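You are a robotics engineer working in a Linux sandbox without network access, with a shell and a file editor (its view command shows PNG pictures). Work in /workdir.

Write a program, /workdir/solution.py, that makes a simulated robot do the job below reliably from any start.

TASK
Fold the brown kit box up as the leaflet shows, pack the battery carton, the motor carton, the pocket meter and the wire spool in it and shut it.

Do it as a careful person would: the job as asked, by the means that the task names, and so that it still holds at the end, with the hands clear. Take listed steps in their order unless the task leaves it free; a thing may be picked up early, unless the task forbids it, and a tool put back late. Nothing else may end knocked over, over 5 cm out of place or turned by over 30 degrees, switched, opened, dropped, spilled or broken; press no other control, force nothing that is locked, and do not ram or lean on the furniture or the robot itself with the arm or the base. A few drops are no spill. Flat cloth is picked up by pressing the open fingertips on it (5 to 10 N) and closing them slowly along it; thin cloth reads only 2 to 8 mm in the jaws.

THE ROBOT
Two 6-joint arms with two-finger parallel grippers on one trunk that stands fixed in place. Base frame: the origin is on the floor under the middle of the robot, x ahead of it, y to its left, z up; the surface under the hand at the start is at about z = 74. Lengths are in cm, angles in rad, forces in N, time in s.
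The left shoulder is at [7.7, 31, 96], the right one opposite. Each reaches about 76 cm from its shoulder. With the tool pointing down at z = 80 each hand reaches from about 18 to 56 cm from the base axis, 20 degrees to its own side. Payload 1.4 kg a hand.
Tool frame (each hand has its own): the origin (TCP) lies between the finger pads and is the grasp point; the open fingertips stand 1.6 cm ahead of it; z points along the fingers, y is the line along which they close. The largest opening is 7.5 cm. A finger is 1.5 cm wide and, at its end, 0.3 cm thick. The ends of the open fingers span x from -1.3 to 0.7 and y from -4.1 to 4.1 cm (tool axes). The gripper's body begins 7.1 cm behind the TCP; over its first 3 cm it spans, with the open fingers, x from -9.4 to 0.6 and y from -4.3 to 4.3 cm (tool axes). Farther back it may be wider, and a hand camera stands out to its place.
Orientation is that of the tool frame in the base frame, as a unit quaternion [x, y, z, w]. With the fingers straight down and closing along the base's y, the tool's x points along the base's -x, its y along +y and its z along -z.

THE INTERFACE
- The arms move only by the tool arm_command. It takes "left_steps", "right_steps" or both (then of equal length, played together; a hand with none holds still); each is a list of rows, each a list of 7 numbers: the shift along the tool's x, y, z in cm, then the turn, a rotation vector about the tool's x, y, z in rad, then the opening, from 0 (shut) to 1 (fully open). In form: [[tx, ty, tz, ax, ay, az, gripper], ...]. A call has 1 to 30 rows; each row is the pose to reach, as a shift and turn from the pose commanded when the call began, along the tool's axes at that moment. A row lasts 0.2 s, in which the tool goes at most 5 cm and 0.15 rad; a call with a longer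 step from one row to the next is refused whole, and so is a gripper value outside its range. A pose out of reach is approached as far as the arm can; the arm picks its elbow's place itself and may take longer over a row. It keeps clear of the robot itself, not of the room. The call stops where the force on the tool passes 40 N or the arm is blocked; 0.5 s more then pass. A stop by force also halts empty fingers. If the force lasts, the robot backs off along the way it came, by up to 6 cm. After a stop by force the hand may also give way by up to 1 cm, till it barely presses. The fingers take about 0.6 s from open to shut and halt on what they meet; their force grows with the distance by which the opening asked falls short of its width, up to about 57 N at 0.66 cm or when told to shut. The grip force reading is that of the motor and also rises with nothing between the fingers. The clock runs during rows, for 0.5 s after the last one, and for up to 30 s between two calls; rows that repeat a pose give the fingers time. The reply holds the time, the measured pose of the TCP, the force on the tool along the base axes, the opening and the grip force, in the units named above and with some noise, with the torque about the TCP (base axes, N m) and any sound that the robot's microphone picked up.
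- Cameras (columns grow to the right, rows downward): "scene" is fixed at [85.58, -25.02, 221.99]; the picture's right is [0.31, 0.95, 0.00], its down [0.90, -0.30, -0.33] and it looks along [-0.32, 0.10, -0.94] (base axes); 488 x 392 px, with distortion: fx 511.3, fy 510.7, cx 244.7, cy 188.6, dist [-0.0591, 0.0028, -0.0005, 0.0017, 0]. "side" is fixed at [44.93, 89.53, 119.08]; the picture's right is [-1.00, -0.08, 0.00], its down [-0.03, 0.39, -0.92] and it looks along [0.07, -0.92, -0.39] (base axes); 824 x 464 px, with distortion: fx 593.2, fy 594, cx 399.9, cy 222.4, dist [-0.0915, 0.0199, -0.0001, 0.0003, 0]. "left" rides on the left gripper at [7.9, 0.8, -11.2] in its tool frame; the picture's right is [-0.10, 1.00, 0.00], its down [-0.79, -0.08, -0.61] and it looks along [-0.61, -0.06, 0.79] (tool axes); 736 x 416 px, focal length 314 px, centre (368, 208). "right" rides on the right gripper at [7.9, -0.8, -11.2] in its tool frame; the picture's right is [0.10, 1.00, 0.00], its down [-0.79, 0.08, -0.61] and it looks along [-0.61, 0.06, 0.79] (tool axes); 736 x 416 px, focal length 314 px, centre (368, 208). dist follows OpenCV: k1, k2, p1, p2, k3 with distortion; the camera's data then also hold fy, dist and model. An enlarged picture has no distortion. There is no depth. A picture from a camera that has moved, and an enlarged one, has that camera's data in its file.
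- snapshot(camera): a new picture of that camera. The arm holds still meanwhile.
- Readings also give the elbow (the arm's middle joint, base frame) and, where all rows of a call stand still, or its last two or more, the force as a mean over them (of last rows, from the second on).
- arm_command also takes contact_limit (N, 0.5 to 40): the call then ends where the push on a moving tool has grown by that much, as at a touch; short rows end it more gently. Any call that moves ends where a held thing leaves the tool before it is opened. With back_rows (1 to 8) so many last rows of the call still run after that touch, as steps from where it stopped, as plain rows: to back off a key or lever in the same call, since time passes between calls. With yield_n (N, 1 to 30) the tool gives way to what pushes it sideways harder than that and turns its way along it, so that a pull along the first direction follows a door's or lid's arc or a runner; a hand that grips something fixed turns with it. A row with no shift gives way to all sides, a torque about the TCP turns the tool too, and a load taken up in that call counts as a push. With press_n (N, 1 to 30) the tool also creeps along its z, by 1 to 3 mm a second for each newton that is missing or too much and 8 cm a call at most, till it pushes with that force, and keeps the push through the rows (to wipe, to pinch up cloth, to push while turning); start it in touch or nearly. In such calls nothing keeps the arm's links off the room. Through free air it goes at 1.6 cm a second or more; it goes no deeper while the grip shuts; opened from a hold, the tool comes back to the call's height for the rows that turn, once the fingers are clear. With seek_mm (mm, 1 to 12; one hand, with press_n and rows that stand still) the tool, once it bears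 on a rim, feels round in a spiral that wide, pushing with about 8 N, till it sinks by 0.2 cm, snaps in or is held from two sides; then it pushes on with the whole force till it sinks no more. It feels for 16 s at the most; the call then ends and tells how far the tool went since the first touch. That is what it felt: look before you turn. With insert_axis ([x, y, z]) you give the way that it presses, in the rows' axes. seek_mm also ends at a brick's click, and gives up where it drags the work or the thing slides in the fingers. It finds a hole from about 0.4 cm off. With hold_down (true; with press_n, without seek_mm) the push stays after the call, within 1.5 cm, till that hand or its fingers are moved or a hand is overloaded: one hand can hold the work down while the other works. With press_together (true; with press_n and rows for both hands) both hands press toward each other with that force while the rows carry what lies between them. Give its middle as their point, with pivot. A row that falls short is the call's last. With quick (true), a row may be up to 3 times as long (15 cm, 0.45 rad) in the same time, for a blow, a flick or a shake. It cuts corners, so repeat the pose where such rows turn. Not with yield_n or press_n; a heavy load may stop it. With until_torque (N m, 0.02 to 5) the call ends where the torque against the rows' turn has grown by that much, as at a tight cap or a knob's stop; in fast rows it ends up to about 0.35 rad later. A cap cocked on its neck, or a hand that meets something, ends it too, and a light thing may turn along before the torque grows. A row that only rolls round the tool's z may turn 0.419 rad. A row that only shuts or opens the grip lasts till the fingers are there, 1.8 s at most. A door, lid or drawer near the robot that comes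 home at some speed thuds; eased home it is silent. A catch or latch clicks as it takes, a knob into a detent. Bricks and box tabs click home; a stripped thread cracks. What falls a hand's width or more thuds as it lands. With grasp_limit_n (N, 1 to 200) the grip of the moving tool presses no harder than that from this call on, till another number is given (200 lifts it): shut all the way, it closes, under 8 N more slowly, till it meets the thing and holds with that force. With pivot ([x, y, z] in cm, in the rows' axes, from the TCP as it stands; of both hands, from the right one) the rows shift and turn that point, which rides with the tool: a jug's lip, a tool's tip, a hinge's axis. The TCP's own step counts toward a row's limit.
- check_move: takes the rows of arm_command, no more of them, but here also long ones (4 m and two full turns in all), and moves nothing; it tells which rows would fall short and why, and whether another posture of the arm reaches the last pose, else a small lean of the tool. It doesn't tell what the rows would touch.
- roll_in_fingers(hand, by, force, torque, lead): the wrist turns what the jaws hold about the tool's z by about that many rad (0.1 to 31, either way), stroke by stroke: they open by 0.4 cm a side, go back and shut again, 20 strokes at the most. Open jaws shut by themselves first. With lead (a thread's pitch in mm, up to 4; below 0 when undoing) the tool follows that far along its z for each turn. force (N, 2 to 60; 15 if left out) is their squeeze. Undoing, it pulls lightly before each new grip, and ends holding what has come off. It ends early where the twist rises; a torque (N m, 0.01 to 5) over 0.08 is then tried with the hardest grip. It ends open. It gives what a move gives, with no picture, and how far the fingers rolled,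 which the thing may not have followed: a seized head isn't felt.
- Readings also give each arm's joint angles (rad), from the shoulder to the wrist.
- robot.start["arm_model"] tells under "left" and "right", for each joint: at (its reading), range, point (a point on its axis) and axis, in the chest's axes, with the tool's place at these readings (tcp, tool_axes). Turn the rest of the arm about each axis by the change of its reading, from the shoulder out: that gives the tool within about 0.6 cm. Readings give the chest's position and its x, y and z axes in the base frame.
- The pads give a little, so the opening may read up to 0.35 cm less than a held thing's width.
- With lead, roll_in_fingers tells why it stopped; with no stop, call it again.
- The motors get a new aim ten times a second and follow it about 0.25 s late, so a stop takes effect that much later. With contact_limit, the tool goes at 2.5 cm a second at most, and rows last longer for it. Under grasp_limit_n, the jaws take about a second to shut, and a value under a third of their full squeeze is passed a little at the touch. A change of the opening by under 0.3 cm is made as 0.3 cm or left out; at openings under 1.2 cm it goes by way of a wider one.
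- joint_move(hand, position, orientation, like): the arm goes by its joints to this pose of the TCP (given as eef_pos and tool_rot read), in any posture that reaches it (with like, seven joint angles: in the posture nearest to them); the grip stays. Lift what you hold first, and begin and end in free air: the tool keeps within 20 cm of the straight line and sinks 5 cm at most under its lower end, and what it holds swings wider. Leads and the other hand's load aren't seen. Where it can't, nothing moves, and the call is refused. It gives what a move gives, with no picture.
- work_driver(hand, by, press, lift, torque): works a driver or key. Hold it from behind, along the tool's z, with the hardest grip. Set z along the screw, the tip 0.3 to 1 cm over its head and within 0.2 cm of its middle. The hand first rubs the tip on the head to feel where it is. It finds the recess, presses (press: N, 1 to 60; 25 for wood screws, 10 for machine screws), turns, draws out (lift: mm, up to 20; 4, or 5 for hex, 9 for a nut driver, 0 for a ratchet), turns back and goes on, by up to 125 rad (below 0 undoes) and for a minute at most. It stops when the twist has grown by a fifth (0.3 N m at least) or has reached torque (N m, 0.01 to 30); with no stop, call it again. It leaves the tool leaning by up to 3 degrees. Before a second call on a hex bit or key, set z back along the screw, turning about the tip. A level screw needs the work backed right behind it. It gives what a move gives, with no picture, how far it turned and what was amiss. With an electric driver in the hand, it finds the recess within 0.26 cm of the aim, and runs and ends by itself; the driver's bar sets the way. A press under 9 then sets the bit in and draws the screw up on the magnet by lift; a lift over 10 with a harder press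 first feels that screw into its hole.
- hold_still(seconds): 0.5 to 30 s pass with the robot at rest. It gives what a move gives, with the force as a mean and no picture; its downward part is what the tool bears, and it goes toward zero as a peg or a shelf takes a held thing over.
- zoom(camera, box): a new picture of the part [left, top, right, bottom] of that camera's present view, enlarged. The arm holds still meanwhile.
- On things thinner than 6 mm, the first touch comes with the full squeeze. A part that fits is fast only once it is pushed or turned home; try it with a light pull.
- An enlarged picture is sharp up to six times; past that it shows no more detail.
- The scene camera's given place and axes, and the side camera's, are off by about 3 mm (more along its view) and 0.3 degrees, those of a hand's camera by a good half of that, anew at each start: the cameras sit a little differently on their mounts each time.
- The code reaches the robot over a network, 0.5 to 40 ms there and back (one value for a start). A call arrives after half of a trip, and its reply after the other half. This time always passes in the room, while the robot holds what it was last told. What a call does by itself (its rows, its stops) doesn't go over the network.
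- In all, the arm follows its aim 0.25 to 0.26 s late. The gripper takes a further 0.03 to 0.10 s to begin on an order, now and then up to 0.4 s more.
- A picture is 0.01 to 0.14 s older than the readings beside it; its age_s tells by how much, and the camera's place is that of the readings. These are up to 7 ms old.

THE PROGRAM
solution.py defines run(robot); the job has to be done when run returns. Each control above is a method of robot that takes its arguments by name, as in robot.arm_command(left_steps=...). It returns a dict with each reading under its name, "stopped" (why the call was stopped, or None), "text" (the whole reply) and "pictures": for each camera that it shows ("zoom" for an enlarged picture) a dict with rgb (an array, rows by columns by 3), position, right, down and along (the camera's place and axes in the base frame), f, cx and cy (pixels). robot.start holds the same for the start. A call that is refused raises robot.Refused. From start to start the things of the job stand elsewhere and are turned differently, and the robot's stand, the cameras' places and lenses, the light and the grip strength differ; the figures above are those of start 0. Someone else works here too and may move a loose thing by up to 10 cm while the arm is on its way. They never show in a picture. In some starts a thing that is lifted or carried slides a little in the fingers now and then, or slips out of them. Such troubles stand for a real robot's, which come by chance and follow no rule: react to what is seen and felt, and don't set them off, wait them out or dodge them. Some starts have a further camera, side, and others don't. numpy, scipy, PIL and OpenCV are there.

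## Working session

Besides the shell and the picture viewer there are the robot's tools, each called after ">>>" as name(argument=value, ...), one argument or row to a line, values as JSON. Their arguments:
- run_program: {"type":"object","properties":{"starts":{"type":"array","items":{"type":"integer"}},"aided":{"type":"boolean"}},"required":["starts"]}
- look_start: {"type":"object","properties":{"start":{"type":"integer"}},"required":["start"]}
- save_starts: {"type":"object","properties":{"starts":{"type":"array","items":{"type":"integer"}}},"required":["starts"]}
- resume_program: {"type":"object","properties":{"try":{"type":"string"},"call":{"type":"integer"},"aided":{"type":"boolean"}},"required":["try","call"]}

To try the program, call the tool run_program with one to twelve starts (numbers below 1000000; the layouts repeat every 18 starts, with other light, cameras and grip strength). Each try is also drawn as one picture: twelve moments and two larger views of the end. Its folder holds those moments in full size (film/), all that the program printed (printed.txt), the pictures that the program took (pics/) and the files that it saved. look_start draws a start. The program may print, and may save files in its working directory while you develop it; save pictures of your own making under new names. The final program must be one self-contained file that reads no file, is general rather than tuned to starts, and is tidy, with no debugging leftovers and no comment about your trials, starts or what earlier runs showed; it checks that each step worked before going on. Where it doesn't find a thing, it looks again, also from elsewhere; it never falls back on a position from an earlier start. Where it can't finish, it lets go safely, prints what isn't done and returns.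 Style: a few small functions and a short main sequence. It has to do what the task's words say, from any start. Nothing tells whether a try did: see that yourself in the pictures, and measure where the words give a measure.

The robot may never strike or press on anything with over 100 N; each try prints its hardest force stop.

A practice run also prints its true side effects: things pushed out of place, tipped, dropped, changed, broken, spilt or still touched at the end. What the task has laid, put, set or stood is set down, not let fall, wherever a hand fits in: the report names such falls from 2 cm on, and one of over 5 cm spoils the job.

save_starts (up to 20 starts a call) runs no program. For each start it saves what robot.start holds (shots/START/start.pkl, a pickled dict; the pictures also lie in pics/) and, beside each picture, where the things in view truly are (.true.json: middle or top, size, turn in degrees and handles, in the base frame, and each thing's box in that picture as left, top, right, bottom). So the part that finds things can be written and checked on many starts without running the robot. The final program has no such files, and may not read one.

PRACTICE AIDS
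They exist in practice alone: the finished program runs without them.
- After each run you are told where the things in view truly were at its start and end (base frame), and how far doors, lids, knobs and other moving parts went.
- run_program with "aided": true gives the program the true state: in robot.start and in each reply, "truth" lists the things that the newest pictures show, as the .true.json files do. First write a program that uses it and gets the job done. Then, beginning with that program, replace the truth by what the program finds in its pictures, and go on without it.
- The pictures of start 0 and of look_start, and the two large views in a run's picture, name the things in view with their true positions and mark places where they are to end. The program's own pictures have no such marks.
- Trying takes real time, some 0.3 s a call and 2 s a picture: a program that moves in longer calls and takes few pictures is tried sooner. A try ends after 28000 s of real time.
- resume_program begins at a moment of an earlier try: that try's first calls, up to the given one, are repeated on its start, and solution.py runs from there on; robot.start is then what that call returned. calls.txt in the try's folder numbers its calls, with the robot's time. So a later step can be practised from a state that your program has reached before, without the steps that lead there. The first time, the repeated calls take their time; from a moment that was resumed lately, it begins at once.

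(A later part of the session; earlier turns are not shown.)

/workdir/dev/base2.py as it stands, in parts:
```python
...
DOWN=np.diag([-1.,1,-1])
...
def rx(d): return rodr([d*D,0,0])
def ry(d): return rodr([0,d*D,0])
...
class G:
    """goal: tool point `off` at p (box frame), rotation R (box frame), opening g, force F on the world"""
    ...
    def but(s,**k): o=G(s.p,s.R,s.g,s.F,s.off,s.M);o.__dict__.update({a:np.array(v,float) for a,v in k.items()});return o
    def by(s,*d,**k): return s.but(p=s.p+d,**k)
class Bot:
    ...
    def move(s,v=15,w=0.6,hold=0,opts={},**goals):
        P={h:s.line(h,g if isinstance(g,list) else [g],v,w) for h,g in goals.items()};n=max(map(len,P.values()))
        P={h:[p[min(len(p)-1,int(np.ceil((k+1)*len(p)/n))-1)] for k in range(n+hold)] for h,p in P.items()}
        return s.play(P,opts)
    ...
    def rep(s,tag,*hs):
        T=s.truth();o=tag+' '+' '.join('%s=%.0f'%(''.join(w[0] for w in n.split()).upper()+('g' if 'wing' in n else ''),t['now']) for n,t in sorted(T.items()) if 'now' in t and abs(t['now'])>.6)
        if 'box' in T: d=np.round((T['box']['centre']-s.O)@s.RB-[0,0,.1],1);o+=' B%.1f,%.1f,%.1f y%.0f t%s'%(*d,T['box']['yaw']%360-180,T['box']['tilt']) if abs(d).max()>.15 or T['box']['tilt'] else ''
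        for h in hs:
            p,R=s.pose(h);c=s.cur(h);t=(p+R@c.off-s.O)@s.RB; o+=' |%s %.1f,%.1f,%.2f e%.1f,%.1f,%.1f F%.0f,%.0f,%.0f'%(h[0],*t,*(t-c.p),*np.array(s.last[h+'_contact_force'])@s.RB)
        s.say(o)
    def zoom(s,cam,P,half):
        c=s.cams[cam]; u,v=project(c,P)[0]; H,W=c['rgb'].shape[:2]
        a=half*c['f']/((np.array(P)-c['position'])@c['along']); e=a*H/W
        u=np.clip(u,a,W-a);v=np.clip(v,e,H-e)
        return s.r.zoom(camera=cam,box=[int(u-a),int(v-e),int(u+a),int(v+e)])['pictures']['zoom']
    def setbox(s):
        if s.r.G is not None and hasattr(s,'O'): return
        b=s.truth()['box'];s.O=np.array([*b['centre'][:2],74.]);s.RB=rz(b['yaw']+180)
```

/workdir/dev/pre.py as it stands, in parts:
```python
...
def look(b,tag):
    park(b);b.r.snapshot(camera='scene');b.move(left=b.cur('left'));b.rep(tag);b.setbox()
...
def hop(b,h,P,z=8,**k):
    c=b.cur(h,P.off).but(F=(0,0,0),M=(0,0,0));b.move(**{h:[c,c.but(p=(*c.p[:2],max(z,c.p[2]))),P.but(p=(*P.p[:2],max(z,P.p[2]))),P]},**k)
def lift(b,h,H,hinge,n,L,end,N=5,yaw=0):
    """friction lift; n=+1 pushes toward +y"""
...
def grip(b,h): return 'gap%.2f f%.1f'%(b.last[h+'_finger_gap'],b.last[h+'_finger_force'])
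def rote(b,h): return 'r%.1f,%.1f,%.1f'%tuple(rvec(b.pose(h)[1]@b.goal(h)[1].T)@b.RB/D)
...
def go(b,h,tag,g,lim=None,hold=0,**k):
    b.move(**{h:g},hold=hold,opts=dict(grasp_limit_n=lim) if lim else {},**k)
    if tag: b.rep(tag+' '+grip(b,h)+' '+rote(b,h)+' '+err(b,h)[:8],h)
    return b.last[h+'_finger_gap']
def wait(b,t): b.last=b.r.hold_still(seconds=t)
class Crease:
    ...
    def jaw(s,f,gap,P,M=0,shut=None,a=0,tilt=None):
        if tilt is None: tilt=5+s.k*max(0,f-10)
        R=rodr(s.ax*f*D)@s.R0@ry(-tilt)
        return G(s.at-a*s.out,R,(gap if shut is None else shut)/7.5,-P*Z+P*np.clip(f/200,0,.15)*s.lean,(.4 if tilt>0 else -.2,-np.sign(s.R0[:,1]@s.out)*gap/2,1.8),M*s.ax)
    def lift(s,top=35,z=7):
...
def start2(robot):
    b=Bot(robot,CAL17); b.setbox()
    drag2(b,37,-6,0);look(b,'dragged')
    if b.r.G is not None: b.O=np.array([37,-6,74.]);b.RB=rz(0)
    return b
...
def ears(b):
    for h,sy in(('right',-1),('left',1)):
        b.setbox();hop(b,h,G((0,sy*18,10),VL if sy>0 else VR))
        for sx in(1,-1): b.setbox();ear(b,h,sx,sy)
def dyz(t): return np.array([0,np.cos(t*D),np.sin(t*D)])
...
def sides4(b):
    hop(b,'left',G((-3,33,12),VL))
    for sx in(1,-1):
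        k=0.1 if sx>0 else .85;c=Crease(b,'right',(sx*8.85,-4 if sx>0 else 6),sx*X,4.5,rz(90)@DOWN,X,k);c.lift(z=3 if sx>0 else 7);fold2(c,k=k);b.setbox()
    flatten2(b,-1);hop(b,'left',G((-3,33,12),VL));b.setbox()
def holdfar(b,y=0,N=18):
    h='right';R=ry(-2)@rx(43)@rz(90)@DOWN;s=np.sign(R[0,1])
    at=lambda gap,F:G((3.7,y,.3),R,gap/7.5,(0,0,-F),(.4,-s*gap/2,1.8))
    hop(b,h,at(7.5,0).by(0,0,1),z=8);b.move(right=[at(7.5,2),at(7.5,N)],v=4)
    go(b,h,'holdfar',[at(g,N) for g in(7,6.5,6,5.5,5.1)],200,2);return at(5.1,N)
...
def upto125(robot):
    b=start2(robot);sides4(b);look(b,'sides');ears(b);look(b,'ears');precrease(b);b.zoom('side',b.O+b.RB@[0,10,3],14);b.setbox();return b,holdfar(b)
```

>>> resume_program(
  try="061_start17",
  call=125,
  aided=true,
)

```text
start 17: the program ran to its end; ended at 311 s after 8 calls; force stops 0; side effects: kit box is still touched; kit box inner is still touched; kit box left side is still touched; picture: runs/062_start17/film.png
truly, at the start (base frame, cm): brown kit box middle [40.8, 5.0, 74.1], turned -178.0 degrees; battery carton middle [63.6, 24.4, 74.8], turned -121.0 degrees; brown kit box inside top [40.9, 4.9, 74.3], turned -178.0 degrees; motor carton middle [29.4, 28.1, 75.1], turned -89.0 degrees; pocket meter middle [60.7, 7.6, 75.0], turned 176.0 degrees; wire spool middle [37.8, 31.6, 75.0], turned 59.0 degrees; brown kit box right back ear middle [30.1, -6.8, 74.1], turned to 0.0 degrees (shut 90.0, open 0.0); brown kit box right side middle [29.8, 4.7, 74.1], turned to 0.0 degrees (shut 90.0, open 0.0); brown kit box right front ear middle [29.5, 16.5, 74.1], turned to -0.0 degrees (shut 90.0, open 0.0); brown kit box inner wall middle [40.4, 22.0, 74.1], turned to 0.0 degrees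 (shut 90.0, open 0.0); brown kit box wall top middle [40.5, 19.3, 74.1], turned to -0.0 degrees (shut 90.0, open 0.0); brown kit box front wall middle [40.5, 16.6, 74.1], turned to -0.0 degrees (shut 90.0, open 0.0); brown kit box back wall middle [41.2, -6.5, 74.1], turned to -0.0 degrees (shut 90.0, open 0.0); brown kit box right lid wing middle [31.4, -18.2, 74.1], turned to 0.0 degrees (shut 90.0, open 0.0); brown kit box lid middle [41.5, -17.6, 74.1], turned to 0.0 degrees (shut 90.0, open 0.0); brown kit box left front ear middle [51.6, 17.1, 74.1], turned to -0.0 degrees (shut 90.0, open 0.0)
truly, at the end (base frame, cm): brown kit box middle [38.3, -3.5, 74.1], turned 178.0 degrees; battery carton middle [63.6, 24.4, 74.8], turned -121.0 degrees; brown kit box inside top [38.3, -3.6, 74.3], turned 178.0 degrees; motor carton middle [29.4, 28.1, 75.1], turned -89.0 degrees; pocket meter middle [60.7, 7.6, 75.0], turned 176.0 degrees; wire spool middle [37.8, 31.6, 75.0], turned 59.0 degrees; brown kit box left side middle [46.9, -3.8, 76.6], turned to 90.1 degrees (shut 90.0, open 0.0); brown kit box inner wall middle [38.8, 12.4, 76.6], turned to 52.1 degrees (shut 90.0, open 0.0); brown kit box wall top middle [38.8, 10.8, 74.5], turned to 3.1 degrees (shut 90.0, open 0.0); brown kit box front wall middle [38.7, 8.1, 74.3], turned to 3.9 degrees (shut 90.0, open 0.0); brown kit box left back ear middle [43.9, -12.9, 76.5], turned to 80.4 degrees (shut 90.0, open 0.0); brown kit box left front ear middle [44.6, 6.3, 76.5], turned to 66.7 degrees (shut 90.0, open 0.0); brown kit box right front ear middle [32.7, 5.9, 76.7], turned to 82.9 degrees (shut 90.0, open 0.0); brown kit box back wall middle [37.9, -15.0, 74.1], turned to 0.1 degrees (shut 90.0, open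 0.0); brown kit box right back ear middle [31.8, -12.4, 76.7], turned to 82.1 degrees (shut 90.0, open 0.0); brown kit box right side middle [29.5, -3.2, 76.6], turned to 86.4 degrees (shut 90.0, open 0.0)
truly, parts that move: brown kit box right back ear turns from 90 (shut) to 0 (open) degrees: 0 at the start, -27.9 to 145.5 on the way, 82.1 at the end; brown kit box right side turns from 90 (shut) to 0 (open) degrees: 0 at the start, 0 to 146.8 on the way, 86.4 at the end; brown kit box right front ear turns from 90 (shut) to 0 (open) degrees: -0 at the start, -27.9 to 146.6 on the way, 82.9 at the end; brown kit box inner wall turns from 90 (shut) to 0 (open) degrees: 0 at the start, -0.6 to 79.9 on the way, 52.1 at the end; brown kit box wall top turns from 90 (shut) to 0 (open) degrees: -0 at the start, -0.5 to 9.7 on the way, 3.1 at the end; brown kit box front wall turns from 90 (shut) to 0 (open) degrees: -0 at the start, -0.3 to 8.1 on the way, 3.9 at the end; brown kit box back wall turns from 90 (shut) to 0 (open) degrees: -0 at the start, -0.2 to 0.2 on the way, 0.1 at the end; brown kit box right lid wing turns from 90 (shut) to 0 (open) degrees: 0 at the start, 0 to 0.3 on the way, 0.2 at the end
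```

```bash
cd /workdir; ./L | cut -c1-170
```

```text
/workdir/runs/062_start17
#125 holdfar gap5.15 f3.0 r-0.5,0.4,-0.6 err 8.5  IW=38 LBE=80 LFE=66 LS=90 RBE=82 RFE=83 RS=86 |r 3.8,-0.5,0.14 e0.1,-0.5,-0.2 F1,-1,18
#127 p60 FW=6 IW=52 LBE=80 LFE=66 LS=90 RBE=82 RFE=83 RS=86 WT=5 |l 2.0,15.7,3.48 e-0.0,-1.1,0.3 F-2,3,1
#128 p90 FW=8 IW=58 LBE=80 LFE=67 LS=89 RBE=82 RFE=83 RS=86 WT=7 |l 2.1,15.1,3.85 e0.1,0.1,-0.1 F-4,7,2
#129 p120 FW=3 IW=72 LBE=80 LFE=67 LS=90 RBE=82 RFE=83 RS=86 WT=9 |l 2.1,14.4,3.44 e0.1,1.3,-0.4 F-8,12,3
#130 p150 IW=80 LBE=80 LFE=67 LS=90 RBE=82 RFE=83 RS=86 WT=8 |l 2.1,14.3,3.10 e0.1,2.7,0.3 F-3,9,8
#131 w IW=80 LBE=80 LFE=67 LS=90 RBE=82 RFE=83 RS=86 WT=8 |l 2.1,14.3,3.10 e0.1,2.7,0.3 F-2,9,8
#132 rel FW=4 IW=52 LBE=80 LFE=67 LS=90 RBE=82 RFE=83 RS=86 WT=3
```

```bash
cd /workdir; cat >> dev/pre.py <<'E'
def wall(t,w,psi,a,out=.14): return np.array([0,9.15,.14])+4.82*dyz(t)+.69*dyz(t+w)+a*dyz(t+psi)+out*dyz(t+psi-90)
def vjaw(T,beta,gap,F,M=0,x=1): return G(T+x*X,rx(beta-90)@DOWN,gap/7.5,F,(.1,gap/2,1.8),M*X)
def front2(b,H):
    h='left';O=np.array([0,9.15,.14])
    def step(tag,gs,v=4,w=.4,hold=0): b.move(left=gs,right=H.but(F=H.F-.5*gs[-1].F[1]*Y),v=v,w=w,hold=hold);b.rep(tag+' '+grip(b,h)+' '+rote(b,h),h)
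    under=lambda t,a=1.7,k=1:vjaw(wall(t,7,47,a,.3),30,7.5,k*5.5*dyz(t+137))
    hop(b,h,under(0,k=0).by(0,4,0),z=5);b.move(left=under(0,k=0).by(0,1,0))
    step('t30',[under(t) for t in(0,10,20,30)]);step('t50',[under(40),under(50,1.2)])
    face=lambda t,beta,gap=7.5,r=4.3:vjaw(O+r*dyz(t)+.2*dyz(t-90),beta,gap,8*dyz(t+90))
    step('t70',[under(60,.3),face(70,27)]);step('t90',[face(80,25),face(90,25)])
    b.zoom('side',b.O+b.RB@[0,10,3],14)
    def pinch(psi,k=1):
        w=max(0,psi-75)*.75;a=3.6;L=wall(90,w,psi,a)
        if L[2]<2.2: a=(wall(90,w,psi,0)[2]-2.2)/-dyz(90+psi)[2];L=wall(90,w,psi,a)
        T=np.array([0,9.35,min(4.3,L[2]+.2)]);e=L-T;beta=np.degrees(np.arctan2(e[2],e[1]))%360-90
        FL=k*34/(a+.3)*dyz(psi+180);FT=-Y*max(3,(38-np.cross(L-O,FL)[0])/(T[2]-.14))
        return vjaw(T,beta,np.linalg.norm(e),FL+FT,np.cross(e,FL)[0])
    step('near',[face(90,25,4.8)],hold=2)
    for psi in(55,75,95,115,135,155,170):
        step('psi%d'%psi,[pinch(psi-10),pinch(psi)])
        if psi in(95,135,170): b.zoom('side',b.O+b.RB@[0,10,3],14)
    go(b,h,'shut',pinch(180).but(g=0),200,4)
    go(b,h,'open',G((1,8.5,2),DOWN,.5));b.move(left=G((1,8.5,8),DOWN,.5));b.rep('up');b.zoom('side',b.O+b.RB@[0,10,3],14)
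E
cat > dev/j4.py <<'E'
def main(robot):
    b,H=upto125(robot);front2(b,H)
E
./mk j4 17 061 125
```

```text
L finger [ 40. -10.  83.   1.] R motor [ 41. -11.  82.   3.]
arm-arm min -2.5 at call 130; calls under: [127 129 130 132 133]
plateL min 1.3 at call 86; calls under: [86]
plateR min 2.2 at call 27; calls under: []
tableL min -2.9 at call 102; calls under: [43 44 45 46 47 49 50 57 58 59 60 61]
tableR min -5.9 at call 13; calls under: [ 2  3 11 12 13 14 15 17 18 19 20 21]
```

```bash
cd /workdir; tail -22 tmp/log.txt | cut -c1-200
```

```text
#105 shut gap0.00 f0.0 r6.8,5.6,-0.0 err 0.0   B3.8,11.0,-0.0 y2 t0 |l -2.3,16.9,-4.21 e-3.3,3.2,-4.5 F0,0,1
#106 f47 gap0.00 f0.0 r-7.7,3.8,4.0 err 0.0   B3.8,11.0,-0.0 y2 t0 |l -0.9,12.1,-5.06 e-1.9,-1.5,-5.3 F0,0,1
#108 open gap6.40 f0.0 r2.7,2.1,0.0 err 0.0   B3.8,11.0,-0.0 y2 t0 |l -0.2,14.9,-1.47 e-1.2,1.2,-1.8 F0,0,1
#109 up  B3.8,11.0,-0.0 y2 t0
#113 holdfar gap5.10 f0.1 r-12.4,6.0,-1.0 err 0.0   B3.8,11.0,-0.0 y2 t0 |r -0.2,-4.7,-5.23 e-3.9,-4.7,-5.5 F0,-1,-1
#116 t30 gap7.50 f0.0 r-4.1,-1.0,-2.4  B3.8,11.0,-0.0 y2 t0 |l 0.8,13.0,6.00 e-0.2,-1.5,1.4 F0,0,1
#117 t50 gap7.50 f0.0 r-2.6,-0.8,-2.1  B3.8,11.0,-0.0 y2 t0 |l 0.7,11.6,6.40 e-0.3,-1.2,0.8 F0,0,1
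#118 t70 gap7.50 f0.0 r-5.7,-2.6,-4.2  B3.8,11.0,-0.0 y2 t0 |l 0.8,8.7,6.57 e-0.2,-2.1,2.5 F0,0,1
#119 t90 gap7.50 f0.0 r-3.4,-2.1,-3.5  B3.8,11.0,-0.0 y2 t0 |l 0.6,7.6,5.82 e-0.4,-1.7,1.4 F0,0,1
#121 near gap4.80 f0.0 r-3.1,-1.9,-3.2  B3.8,11.0,-0.0 y2 t0 |l 0.6,7.8,5.71 e-0.4,-1.6,1.3 F0,0,1
#122 psi55 gap4.68 f0.0 r1.9,0.3,-1.1  B3.8,11.0,-0.0 y2 t0 |l 0.0,8.9,2.80 e-1.0,-0.5,-1.5 F0,0,1
#123 psi75 gap4.37 f0.0 r2.3,0.9,-0.7  B3.8,11.0,-0.0 y2 t0 |l -0.0,9.5,2.35 e-1.0,0.1,-1.9 F0,0,1
#124 psi95 gap4.14 f0.0 r2.7,1.3,-0.3  B3.8,11.0,-0.0 y2 t0 |l 0.1,10.1,2.11 e-0.9,0.8,-2.2 F0,0,1
#126 psi115 gap3.87 f0.0 r-0.4,0.4,-0.1  B3.8,11.0,-0.0 y2 t0 |l 0.7,8.9,2.23 e-0.3,-0.5,-2.1 F0,0,1
#127 psi135 gap3.34 f0.0 r-6.2,-1.3,-0.4  B3.8,11.0,-0.0 y2 t0 |l 1.3,6.1,1.85 e0.3,-3.3,-1.4 F0,0,1
#129 psi155 gap2.41 f0.0 r-16.3,-3.9,-1.5  B3.8,11.0,-0.0 y2 t0 |l 2.2,1.1,2.78 e1.2,-8.2,0.4 F0,0,1
#129 FAR 10.1
#130 psi170 gap1.53 f0.0 r-20.3,-4.9,-1.8  B3.8,11.0,-0.0 y2 t0 |l 2.4,-0.8,3.77 e1.4,-10.2,1.4 F0,0,1
#131 FAR 10.8
#132 shut gap0.00 f0.0 r-21.8,-5.4,-1.6 err 0.0   B3.8,11.0,-0.0 y2 t0 |l 2.4,-1.6,4.11 e1.5,-11.0,1.7 F0,0,1
#133 open gap3.75 f0.0 r-0.0,-0.0,0.0 err 0.0   B3.8,11.0,-0.0 y2 t0 |l 1.0,8.5,2.00 e-0.0,0.0,0.0 F0,0,1
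#134 up  B3.8,11.0,-0.0 y2 t0
```

```bash
cd /workdir; python3 - <<'E'
s=open('dev/pre.py').read()
s=s.replace("T=np.array([0,9.35,min(4.3,L[2]+.2)]);e=L-T","T=np.array([0,9.33,min(4.3,L[2])]);e=L-T")
s=s.replace("FT=-Y*max(3,(38-np.cross(L-O,FL)[0])/(T[2]-.14))\n        return vjaw(T,beta,np.linalg.norm(e),FL+FT,np.cross(e,FL)[0])",
"zT=4.3 if beta<89 else 4.8;FT=-Y*max(3,(36-np.cross(L-O,FL)[0])/(zT-.14))\n        return vjaw(T,beta,np.linalg.norm(e),FL+FT,np.cross(e,FL)[0]-FT[1]*(zT-T[2]))")
open('dev/pre.py','w').write(s)
E
./mk j4 17 061 125;tail -14 tmp/log.txt | cut -c1-200
```

```text
L finger [38. -2. 82.  1.] R finger [37. -7. 80.  1.]
arm-arm min 2.9 at call 127; calls under: []
plateL min 1.3 at call 86; calls under: [86]
plateR min 2.2 at call 27; calls under: []
tableL min -2.9 at call 102; calls under: [43 44 45 46 47 49 50 57 58 59 60 61]
tableR min -5.9 at call 13; calls under: [ 2  3 11 12 13 14 15 17 18 19 20 21]
#117 t50 gap7.50 f0.0 r-2.6,-0.8,-2.1  B3.8,11.0,-0.0 y2 t0 |l 0.7,11.6,6.40 e-0.3,-1.2,0.8 F0,0,1
#118 t70 gap7.50 f0.0 r-5.7,-2.6,-4.2  B3.8,11.0,-0.0 y2 t0 |l 0.8,8.7,6.57 e-0.2,-2.1,2.5 F0,0,1
#119 t90 gap7.50 f0.0 r-3.4,-2.1,-3.5  B3.8,11.0,-0.0 y2 t0 |l 0.6,7.6,5.82 e-0.4,-1.7,1.4 F0,0,1
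#121 near gap4.80 f0.0 r-3.1,-1.9,-3.2  B3.8,11.0,-0.0 y2 t0 |l 0.6,7.8,5.71 e-0.4,-1.6,1.3 F0,0,1
#122 psi55 gap4.66 f0.0 r1.9,0.3,-1.1  B3.8,11.0,-0.0 y2 t0 |l 0.0,8.9,2.79 e-1.0,-0.5,-1.5 F0,0,1
#123 psi75 gap4.35 f0.0 r2.3,0.9,-0.7  B3.8,11.0,-0.0 y2 t0 |l -0.0,9.5,2.35 e-1.0,0.2,-2.0 F0,0,1
#124 psi95 gap4.12 f0.0 r2.8,1.3,-0.3  B3.8,11.0,-0.0 y2 t0 |l 0.1,10.1,2.11 e-0.9,0.8,-2.2 F0,0,1
#126 psi115 gap3.85 f0.0 r1.5,0.9,-0.0  B3.8,11.0,-0.0 y2 t0 |l 0.5,9.8,2.09 e-0.5,0.5,-2.1 F0,0,1
#127 psi135 gap3.31 f0.0 r1.2,0.6,-0.0  B3.8,11.0,-0.0 y2 t0 |l 0.6,9.6,1.40 e-0.4,0.3,-1.6 F0,0,1
#129 psi155 gap2.38 f0.0 r0.7,0.2,-0.1  B3.8,11.0,-0.0 y2 t0 |l 0.7,9.4,1.23 e-0.3,0.1,-1.0 F0,0,1
#130 psi170 gap1.50 f0.0 r0.1,-0.2,-0.1  B3.8,11.0,-0.0 y2 t0 |l 0.9,9.1,1.76 e-0.1,-0.2,-0.4 F0,0,1
#132 shut gap0.00 f0.0 r-0.4,-0.5,-0.1 err 0.0   B3.8,11.0,-0.0 y2 t0 |l 1.0,8.9,2.23 e0.0,-0.4,0.0 F0,0,1
#133 open gap3.75 f0.0 r-0.0,-0.0,0.0 err 0.0   B3.8,11.0,-0.0 y2 t0 |l 1.0,8.5,2.00 e-0.0,0.0,0.0 F0,0,1
#134 up  B3.8,11.0,-0.0 y2 t0
```

>>> resume_program(
  try="061_start17",
  call=125,
  aided=true,
)

```text
start 17: the program ran to its end; ended at 322 s after 22 calls; force stops 0; side effects: kit box is still touched; kit box left side is still touched; picture: runs/063_start17/film.png
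truly, at the start (base frame, cm): brown kit box middle [40.8, 5.0, 74.1], turned -178.0 degrees; battery carton middle [63.6, 24.4, 74.8], turned -121.0 degrees; brown kit box inside top [40.9, 4.9, 74.3], turned -178.0 degrees; motor carton middle [29.4, 28.1, 75.1], turned -89.0 degrees; pocket meter middle [60.7, 7.6, 75.0], turned 176.0 degrees; wire spool middle [37.8, 31.6, 75.0], turned 59.0 degrees; brown kit box right back ear middle [30.1, -6.8, 74.1], turned to 0.0 degrees (shut 90.0, open 0.0); brown kit box right side middle [29.8, 4.7, 74.1], turned to 0.0 degrees (shut 90.0, open 0.0); brown kit box right front ear middle [29.5, 16.5, 74.1], turned to -0.0 degrees (shut 90.0, open 0.0); brown kit box inner wall middle [40.4, 22.0, 74.1], turned to 0.0 degrees (shut 90.0, open 0.0); brown kit box wall top middle [40.5, 19.3, 74.1], turned to -0.0 degrees (shut 90.0, open 0.0); brown kit box front wall middle [40.5, 16.6, 74.1], turned to -0.0 degrees (shut 90.0, open 0.0); brown kit box back wall middle [41.2, -6.5, 74.1], turned to -0.0 degrees (shut 90.0, open 0.0); brown kit box right lid wing middle [31.4, -18.2, 74.1], turned to 0.0 degrees (shut 90.0, open 0.0); brown kit box lid middle [41.5, -17.6, 74.1], turned to 0.0 degrees (shut 90.0, open 0.0); brown kit box left front ear middle [51.6, 17.1, 74.1], turned to -0.0 degrees (shut 90.0, open 0.0)
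truly, at the end (base frame, cm): brown kit box middle [38.3, -3.4, 74.1], turned 178.0 degrees; battery carton middle [63.6, 24.4, 74.8], turned -121.0 degrees; brown kit box inside top [38.3, -3.6, 74.3], turned 178.0 degrees; motor carton middle [29.4, 28.1, 75.1], turned -89.0 degrees; pocket meter middle [60.7, 7.6, 75.0], turned 176.0 degrees; wire spool middle [37.8, 31.6, 75.0], turned 59.0 degrees; brown kit box left side middle [46.9, -3.7, 76.6], turned to 90.1 degrees (shut 90.0, open 0.0); brown kit box left back ear middle [44.0, -12.9, 76.5], turned to 80.4 degrees (shut 90.0, open 0.0); brown kit box left front ear middle [44.6, 6.3, 76.5], turned to 67.3 degrees (shut 90.0, open 0.0); brown kit box right front ear middle [32.7, 6.0, 76.7], turned to 82.9 degrees (shut 90.0, open 0.0); brown kit box front wall middle [38.7, 8.1, 74.2], turned to 0.1 degrees (shut 90.0, open 0.0); brown kit box wall top middle [38.8, 10.9, 74.2], turned to -0.7 degrees (shut 90.0, open 0.0); brown kit box inner wall middle [38.8, 12.9, 75.8], turned to 43.4 degrees (shut 90.0, open 0.0); brown kit box back wall middle [37.9, -15.0, 74.1], turned to 0.1 degrees (shut 90.0, open 0.0); brown kit box right side middle [29.5, -3.1, 76.6], turned to 86.4 degrees (shut 90.0, open 0.0); brown kit box right back ear middle [31.9, -12.4, 76.7], turned to 82.1 degrees (shut 90.0, open 0.0)
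truly, parts that move: brown kit box right back ear turns from 90 (shut) to 0 (open) degrees: 0 at the start, 0 to 82.2 on the way, 82.1 at the end; brown kit box right side turns from 90 (shut) to 0 (open) degrees: 0 at the start, 0 to 86.4 on the way, 86.4 at the end; brown kit box right front ear turns from 90 (shut) to 0 (open) degrees: -0 at the start, -0 to 82.9 on the way, 82.9 at the end; brown kit box inner wall turns from 90 (shut) to 0 (open) degrees: 0 at the start, 0 to 71.6 on the way, 43.4 at the end; brown kit box wall top turns from 90 (shut) to 0 (open) degrees: -0 at the start, -0.7 to 11.1 on the way, -0.7 at the end; brown kit box front wall turns from 90 (shut) to 0 (open) degrees: -0 at the start, -0 to 9.5 on the way, 0.1 at the end; brown kit box back wall turns from 90 (shut) to 0 (open) degrees: -0 at the start, -0 to 0.1 on the way, 0.1 at the end; brown kit box right lid wing turns from 90 (shut) to 0 (open) degrees: 0 at the start, 0 to 0 on the way, 0 at the end
```

```bash
cd /workdir; ./L | sed 's/LBE=[0-9]* //;s/RBE=[0-9]* //' | cut -c1-170
```

```text
/workdir/runs/063_start17
#125 holdfar gap5.15 f3.0 r-0.5,0.4,-0.6 err 8.5  IW=38 LFE=66 LS=90 RFE=83 RS=86 |r 3.8,-0.5,0.14 e0.1,-0.5,-0.2 F1,-1,18
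#128 t30 gap7.39 f1.1 r-0.9,-0.3,-0.7 FW=10 IW=72 LFE=67 LS=88 RFE=83 RS=86 WT=11 |l 1.1,14.2,4.50 e0.1,-0.3,-0.1 F2,3,-2
#129 t50 gap7.36 f0.1 r-1.3,0.0,-1.2 IW=47 LFE=67 LS=90 RFE=83 RS=86 WT=-1 |l 0.8,11.9,5.75 e-0.2,-0.9,0.1 F1,-1,-3
#130 t70 gap7.36 f0.0 r-5.7,-1.8,-3.6 IW=43 LFE=67 LS=90 RFE=83 RS=86 WT=-1 |l 0.8,8.7,6.64 e-0.2,-2.1,2.5 F-6,1,2
#131 t90 gap7.36 f0.0 r-3.9,-1.5,-3.6 IW=43 LFE=67 LS=90 RFE=83 RS=86 WT=-1 |l 0.5,7.4,6.06 e-0.5,-1.9,1.6 F-3,2,3
#133 near gap5.28 f0.1 r-3.4,-1.1,-3.3 IW=43 LFE=67 LS=90 RFE=83 RS=86 WT=-1 |l 0.4,7.5,5.85 e-0.6,-1.8,1.4 F4,0,-4
#134 psi55 gap4.69 f0.1 r1.7,1.0,-1.3 IW=43 LFE=67 LS=90 RFE=83 RS=86 WT=-1 |l -0.2,8.9,2.52 e-1.2,-0.5,-1.8 F-4,0,2
#135 psi75 gap4.36 f0.0 r1.9,1.6,-1.0 IW=43 LFE=67 LS=90 RFE=83 RS=86 WT=-1 |l -0.2,9.4,2.25 e-1.2,0.1,-2.1 F1,-1,-2
#136 psi95 gap4.06 f0.1 r2.3,1.4,-0.3 IW=43 LFE=67 LS=90 RFE=83 RS=86 WT=-1 |l 0.0,10.0,2.31 e-1.0,0.6,-2.0 F-3,2,1
#138 psi115 gap3.76 f0.1 r1.2,0.9,-0.2 IW=43 LFE=67 LS=90 RFE=83 RS=86 WT=-1 |l 0.4,9.7,2.31 e-0.6,0.3,-1.9 F-3,2,0
#139 psi135 gap3.46 f0.0 r0.8,0.5,-0.0 IW=43 LFE=67 LS=90 RFE=83 RS=86 WT=-1 |l 0.7,9.4,1.80 e-0.3,0.0,-1.2 F1,-0,2
#141 psi155 gap2.57 f0.0 r0.9,0.3,-0.2 IW=43 LFE=67 LS=90 RFE=83 RS=86 WT=-1 |l 0.7,9.2,1.25 e-0.3,-0.1,-1.0 F-1,1,-0
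#142 psi170 gap1.68 f0.0 r0.4,0.2,-0.0 IW=43 LFE=67 LS=90 RFE=83 RS=86 WT=-1 |l 0.8,9.1,1.50 e-0.2,-0.2,-0.7 F2,-1,-0
#144 shut gap0.00 f41.7 r0.0,-0.1,0.0 err 0.2  IW=43 LFE=67 LS=90 RFE=83 RS=86 WT=-1 |l 0.9,8.9,2.03 e-0.1,-0.4,-0.2 F-0,-1,-0
#145 open gap3.80 f0.2 r-0.2,0.0,0.2 err 0.1  IW=43 LFE=67 LS=90 RFE=83 RS=86 WT=-1 |l 0.9,8.5,2.01 e-0.1,-0.0,0.0 F-1,0,-0
#146 up IW=43 LFE=67 LS=90 RFE=83 RS=86 WT=-1
```

View /workdir/tmp/a.png

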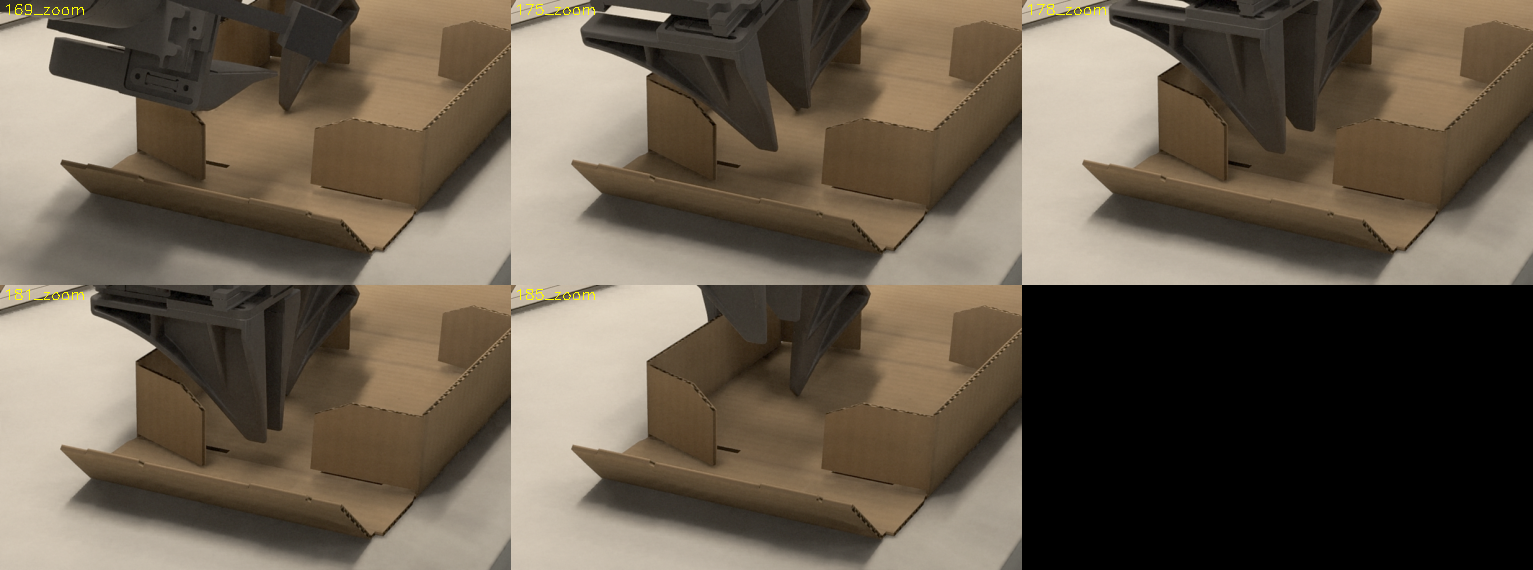

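```bash
cd /workdir; python3 - <<'E'
s=open('dev/pre.py').read()
a=s.index('def front2')
s=s[:a]+'''def front2(b,H):
    h='left';O=np.array([0,9.15,.14])
    def step(tag,gs,v=4,w=.4,hold=0): b.move(left=gs,right=H.but(F=H.F-.5*gs[-1].F[1]*Y),v=v,w=w,hold=hold);b.rep(tag+' '+grip(b,h)+' '+rote(b,h),h)
    def lead(t,k=1):
        gap=np.interp(t,[20,70],[0,4.4]);psi=np.interp(t,[0,15],[17,30]);L=wall(t,psi/5,psi,3.2,.2);F=k*np.interp(t,[0,10],[1,4])*dyz(t+psi+90)
        return vjaw(L-gap*dyz(122),32,gap,F,np.cross(gap*dyz(122),F)[0])
    P=lead(0,0).but(p=(1,17.8,.25))
    hop(b,h,P.by(0,3,.6),z=5);b.move(left=[P.by(0,2,0,F=-Z),P.but(F=-2*Y-Z)],v=4);b.rep('under',h)
    for t in(30,60,90): step('t%d'%t,[lead(u) for u in range(t-20,t+1,10)])
    b.zoom('side',b.O+b.RB@[0,10,3],14)
    def pinch(psi,k=1):
        w=max(psi/5,(psi-60)*.75);a=3.6;L=wall(90,w,psi,a)
        if L[2]<2.2: a=(wall(90,w,psi,0)[2]-2.2)/-dyz(90+psi)[2];L=wall(90,w,psi,a)
        T=np.array([0,9.33,min(4.3,L[2])]);e=L-T;beta=np.degrees(np.arctan2(e[2],e[1]))%360-90
        FL=k*34/(a+.3)*dyz(psi+180);zT=4.3 if beta<89 else 4.8;FT=-Y*max(0,(36-np.cross(L-O,FL)[0])/(zT-.14))
        return vjaw(T,beta,np.linalg.norm(e),FL+FT,np.cross(e,FL)[0]-FT[1]*(zT-T[2]))
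    for psi in(55,75,95,115,135,155,170):
        step('psi%d'%psi,[pinch(psi-10),pinch(psi)])
        if psi in(95,135,170): b.zoom('side',b.O+b.RB@[0,10,3],14)
    go(b,h,'shut',pinch(180).but(g=0),200,4)
    go(b,h,'open',G((1,8.5,2),DOWN,.5));b.move(left=G((1,8.5,8),DOWN,.5));b.rep('up');b.zoom('side',b.O+b.RB@[0,10,3],14)
def upto116(robot):
    b=start2(robot);sides4(b);look(b,'sides');ears(b);look(b,'ears')
    c=Crease(b,'left',(1,13.7),Y,5.5,DOWN,-Y*0,.6);c.lift(top=38);b.move(left=c.jaw(0,6.4,0).by(0,0,7));b.setbox();return b
'''
open('dev/pre.py','w').write(s)
E
cat > dev/j4.py <<'E'
def main(robot):
    b=upto116(robot);front2(b,holdfar(b))
E
./mk j4 17 061 116
```

```text
L finger [38. -2. 82.  1.] R finger [37. -7. 80.  1.]
arm-arm min 2.9 at call 120; calls under: []
plateL min 1.3 at call 86; calls under: [86]
plateR min 2.2 at call 27; calls under: []
tableL min -2.9 at call 102; calls under: [43 44 45 46 47 49 50 57 58 59 60 61]
tableR min -5.9 at call 13; calls under: [ 2  3 11 12 13 14 15 17 18 19 20 21]
```

>>> resume_program(
  try="061_start17",
  call=116,
  aided=true,
)

```text
start 17: the program ran to its end; ended at 312 s after 24 calls; force stops 0; side effects: kit box is still touched; kit box left side is still touched; picture: runs/064_start17/film.png
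truly, at the start (base frame, cm): brown kit box middle [40.8, 5.0, 74.1], turned -178.0 degrees; battery carton middle [63.6, 24.4, 74.8], turned -121.0 degrees; brown kit box inside top [40.9, 4.9, 74.3], turned -178.0 degrees; motor carton middle [29.4, 28.1, 75.1], turned -89.0 degrees; pocket meter middle [60.7, 7.6, 75.0], turned 176.0 degrees; wire spool middle [37.8, 31.6, 75.0], turned 59.0 degrees; brown kit box right back ear middle [30.1, -6.8, 74.1], turned to 0.0 degrees (shut 90.0, open 0.0); brown kit box right side middle [29.8, 4.7, 74.1], turned to 0.0 degrees (shut 90.0, open 0.0); brown kit box right front ear middle [29.5, 16.5, 74.1], turned to -0.0 degrees (shut 90.0, open 0.0); brown kit box inner wall middle [40.4, 22.0, 74.1], turned to 0.0 degrees (shut 90.0, open 0.0); brown kit box wall top middle [40.5, 19.3, 74.1], turned to -0.0 degrees (shut 90.0, open 0.0); brown kit box front wall middle [40.5, 16.6, 74.1], turned to -0.0 degrees (shut 90.0, open 0.0); brown kit box back wall middle [41.2, -6.5, 74.1], turned to -0.0 degrees (shut 90.0, open 0.0); brown kit box right lid wing middle [31.4, -18.2, 74.1], turned to 0.0 degrees (shut 90.0, open 0.0); brown kit box lid middle [41.5, -17.6, 74.1], turned to 0.0 degrees (shut 90.0, open 0.0); brown kit box left front ear middle [51.6, 17.1, 74.1], turned to -0.0 degrees (shut 90.0, open 0.0)
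truly, at the end (base frame, cm): brown kit box middle [38.5, -2.8, 74.1], turned 178.0 degrees; battery carton middle [63.6, 24.4, 74.8], turned -121.0 degrees; brown kit box inside top [38.5, -2.9, 74.3], turned 178.0 degrees; motor carton middle [29.4, 28.1, 75.1], turned -89.0 degrees; pocket meter middle [60.7, 7.6, 75.0], turned 176.0 degrees; wire spool middle [37.8, 31.6, 75.0], turned 59.0 degrees; brown kit box left side middle [47.1, -3.1, 76.6], turned to 90.7 degrees (shut 90.0, open 0.0); brown kit box inner wall middle [38.9, 7.5, 79.8], turned to 72.7 degrees (shut 90.0, open 0.0); brown kit box wall top middle [38.9, 9.4, 78.3], turned to 24.0 degrees (shut 90.0, open 0.0); brown kit box front wall middle [38.9, 7.9, 76.1], turned to 52.0 degrees (shut 90.0, open 0.0); brown kit box left back ear middle [44.1, -12.2, 76.5], turned to 80.5 degrees (shut 90.0, open 0.0); brown kit box left front ear middle [44.5, 5.9, 76.5], turned to 87.9 degrees (shut 90.0, open 0.0); brown kit box right front ear middle [32.9, 6.5, 76.7], turned to 84.7 degrees (shut 90.0, open 0.0); brown kit box back wall middle [38.0, -14.3, 74.2], turned to 0.1 degrees (shut 90.0, open 0.0); brown kit box right back ear middle [32.0, -11.7, 76.7], turned to 82.3 degrees (shut 90.0, open 0.0); brown kit box right side middle [29.7, -2.4, 76.6], turned to 86.6 degrees (shut 90.0, open 0.0)
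truly, parts that move: brown kit box right back ear turns from 90 (shut) to 0 (open) degrees: 0 at the start, -27.9 to 145.5 on the way, 82.3 at the end; brown kit box right side turns from 90 (shut) to 0 (open) degrees: 0 at the start, 0 to 146.8 on the way, 86.6 at the end; brown kit box right front ear turns from 90 (shut) to 0 (open) degrees: -0 at the start, -27.9 to 146.6 on the way, 84.7 at the end; brown kit box inner wall turns from 90 (shut) to 0 (open) degrees: 0 at the start, -0.6 to 126.3 on the way, 72.7 at the end; brown kit box wall top turns from 90 (shut) to 0 (open) degrees: -0 at the start, -0 to 53.9 on the way, 24 at the end; brown kit box front wall turns from 90 (shut) to 0 (open) degrees: -0 at the start, -0.2 to 90.7 on the way, 52 at the end; brown kit box back wall turns from 90 (shut) to 0 (open) degrees: -0 at the start, -0.2 to 0.2 on the way, 0.1 at the end; brown kit box right lid wing turns from 90 (shut) to 0 (open) degrees: 0 at the start, 0 to 0.3 on the way, 0.3 at the end
```

```bash
cd /workdir; ./L | sed 's/LBE=[0-9]* //;s/RBE=[0-9]* //' | cut -c1-170
```

```text
/workdir/runs/064_start17
#116 open gap6.44 f0.1 r1.6,0.5,0.1 err 1.8  IW=15 LFE=83 LS=68 RFE=83 RS=86 B0.2,0.0,0.1 y-2 t0 |l 0.7,14.5,0.06 e-0.3,0.8,-0.2 F3,-1,6
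#120 holdfar gap5.21 f2.6 r-0.5,0.4,-0.6 err 8.7  IW=15 LFE=83 LS=91 RFE=83 RS=86 |r 3.8,-0.5,0.14 e0.1,-0.5,-0.2 F1,-0,18
#122 under IW=16 LFE=83 LS=91 RFE=83 RS=86 |l 1.0,17.8,0.11 e-0.0,-0.0,-0.1 F3,3,-1
#123 t30 gap0.76 f0.1 r-1.5,-0.1,-0.2 FW=33 IW=24 LFE=85 LS=90 RFE=83 RS=86 WT=7 |l 1.0,15.6,5.25 e-0.0,-0.5,0.4 F2,3,-4
#124 t60 gap3.50 f0.1 r-1.5,0.1,-0.5 FW=59 IW=27 LFE=88 LS=90 RFE=85 RS=85 WT=8 |l 1.0,13.5,5.50 e0.0,-0.4,0.3 F2,1,-1
#125 t90 gap4.42 f0.3 r-0.8,-0.5,-0.7 FW=87 IW=27 LFE=90 LS=90 RFE=89 RS=84 WT=8 |l 1.0,9.6,4.90 e0.0,-0.4,0.1 F2,2,2
#127 psi55 gap4.72 f1.4 r0.2,-0.1,-0.4 FW=90 IW=41 LFE=91 LS=90 RFE=91 RS=84 WT=15 |l 0.8,9.1,3.78 e-0.2,-0.2,-0.5 F1,2,4
#128 psi75 gap4.46 f0.9 r0.8,0.2,-0.1 FW=90 IW=66 LFE=90 LS=90 RFE=91 RS=84 WT=18 |l 0.8,9.3,3.39 e-0.2,0.0,-0.9 F-1,1,4
#129 psi95 gap4.16 f0.1 r1.1,0.2,0.2 FW=90 IW=94 LFE=90 LS=90 RFE=91 RS=84 WT=19 |l 0.8,9.8,3.17 e-0.2,0.5,-1.1 F-1,1,4
#131 psi115 gap3.86 f0.0 r-0.2,0.6,-0.2 FW=90 IW=109 LFE=90 LS=90 RFE=91 RS=84 WT=16 |l 0.8,9.3,3.01 e-0.2,0.0,-1.1 F-1,1,3
#132 psi135 gap3.37 f4.6 r0.3,0.4,-0.0 FW=90 IW=120 LFE=90 LS=90 RFE=90 RS=85 WT=16 |l 0.8,9.3,2.54 e-0.2,0.0,-0.4 F-1,1,4
#134 psi155 gap2.64 f10.4 r0.3,0.1,0.4 FW=90 IW=123 LFE=90 LS=90 RFE=90 RS=85 WT=20 |l 0.9,9.3,2.47 e-0.1,-0.0,0.3 F4,-2,4
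#135 psi170 gap1.75 f13.5 r0.2,0.2,0.4 FW=90 IW=126 LFE=90 LS=91 RFE=90 RS=87 WT=31 |l 0.8,9.1,2.50 e-0.2,-0.2,0.3 F-3,3,5
#137 shut gap0.82 f43.8 r0.4,0.2,0.5 err 0.4  FW=91 IW=124 LFE=90 LS=91 RFE=90 RS=87 WT=54 |l 0.8,9.2,2.52 e-0.2,-0.1,0.3 F1,-0,2
#138 open gap3.73 f0.8 r-1.0,-0.3,0.2 err 0.7  FW=86 IW=103 LFE=90 LS=91 RFE=89 RS=88 WT=36 |l 1.1,8.1,2.52 e0.1,-0.4,0.5 F-1,1,2
#139 up FW=52 IW=73 LFE=88 LS=91 RFE=85 RS=87 WT=24
```

View /workdir/tmp/a.png

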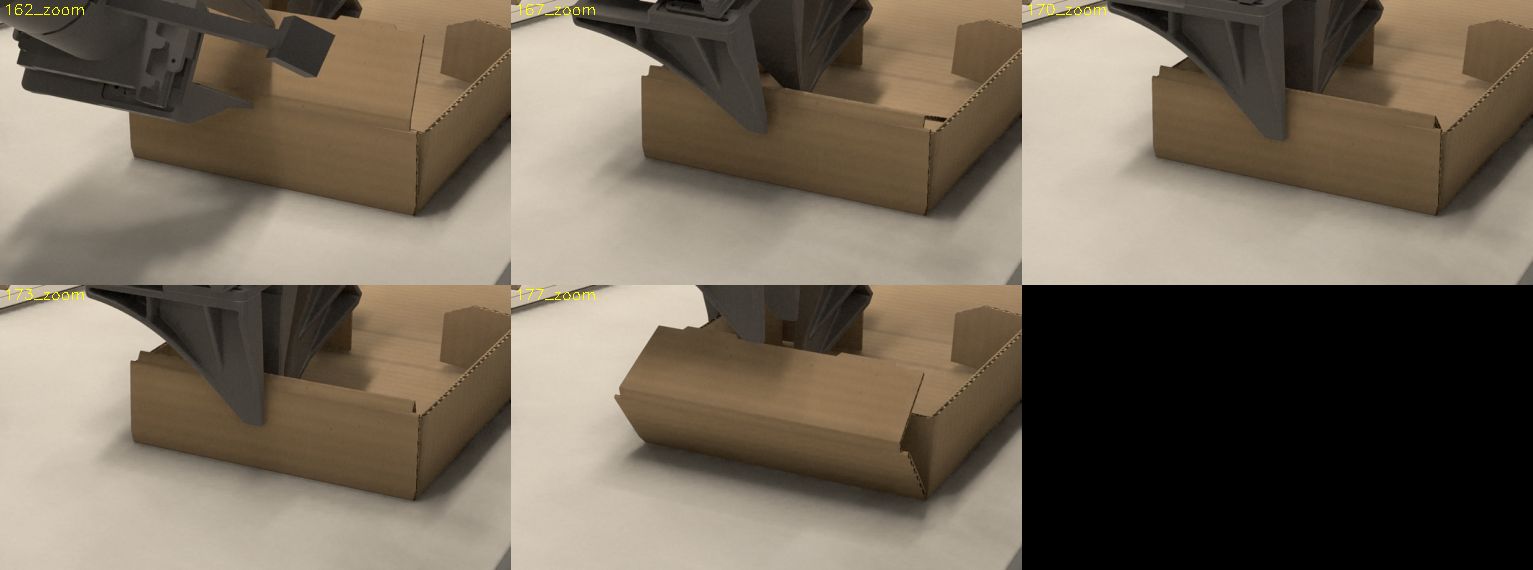

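```bash
cd /workdir; cat >> dev/pre.py <<'E'
def lift_front(b,y0=13.1,top=36,x=-1):
    h='left';E=19.27
    def jaw(f,gap,P,M=0,shut=None,y=y0):
        tilt=5+.6*max(0,f-10)
        return G((x,y,.28),rx(f)@DOWN@ry(-tilt),(gap if shut is None else shut)/7.5,-P*Z,(.4,-gap/2,1.8),M*X)
    L=E-y0;W=7.5;s=lambda gap:y0-(gap-L)/2
    hop(b,h,jaw(8,W,0,y=s(W)).by(0,0,1.5),z=7);b.move(left=jaw(-2,W,0,y=s(W)).by(0,0,.8))
    b.move(left=[jaw(-2,W,2,-W,y=s(W)),jaw(-2,W,16,-8*W,y=s(W))],v=4)
    go(b,h,'close',[jaw(-2.5,g,16,-8*g,y=s(g)) for g in np.linspace(W,L,5)[1:]],30,1)
    go(b,h,'',[jaw(-3,L,26,-35),jaw(-3,L,26,-25,L-1)],15,3)
    go(b,h,'f12',[jaw(6,L,26,22,L-1),jaw(12,L,24,35,L-1)],w=.25)
    go(b,h,'f20',[jaw(20,L,24,40,L-1)],w=.25)
    gap=go(b,h,'top',jaw(top*.85,L-.2,20,40,L-1),w=.4);wait(b,3)
    go(b,h,'open',[jaw(top*.85,gap,10),jaw(top*.85,L+.9,8),jaw(0,L+.9,8)]);b.move(left=jaw(0,L+.9,0).by(0,0,7));b.setbox()
def upto107(robot):
    b=start2(robot);sides4(b);look(b,'sides');ears(b);look(b,'ears');return b
E
cat > dev/j4.py <<'E'
def main(robot):
    b=upto107(robot);lift_front(b);front2(b,holdfar(b))
E
./mk j4 17 061 107
```

```text
L finger [38. -2. 82.  1.] R finger [37. -7. 80.  1.]
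arm-arm min 2.9 at call 121; calls under: []
plateL min 1.3 at call 86; calls under: [86]
plateR min 2.2 at call 27; calls under: []
tableL min -2.6 at call 43; calls under: [43 44 45 46 47 49 50 57 58 59 60 61]
tableR min -5.9 at call 13; calls under: [ 2  3 11 12 13 14 15 17 18 19 20 21]
```

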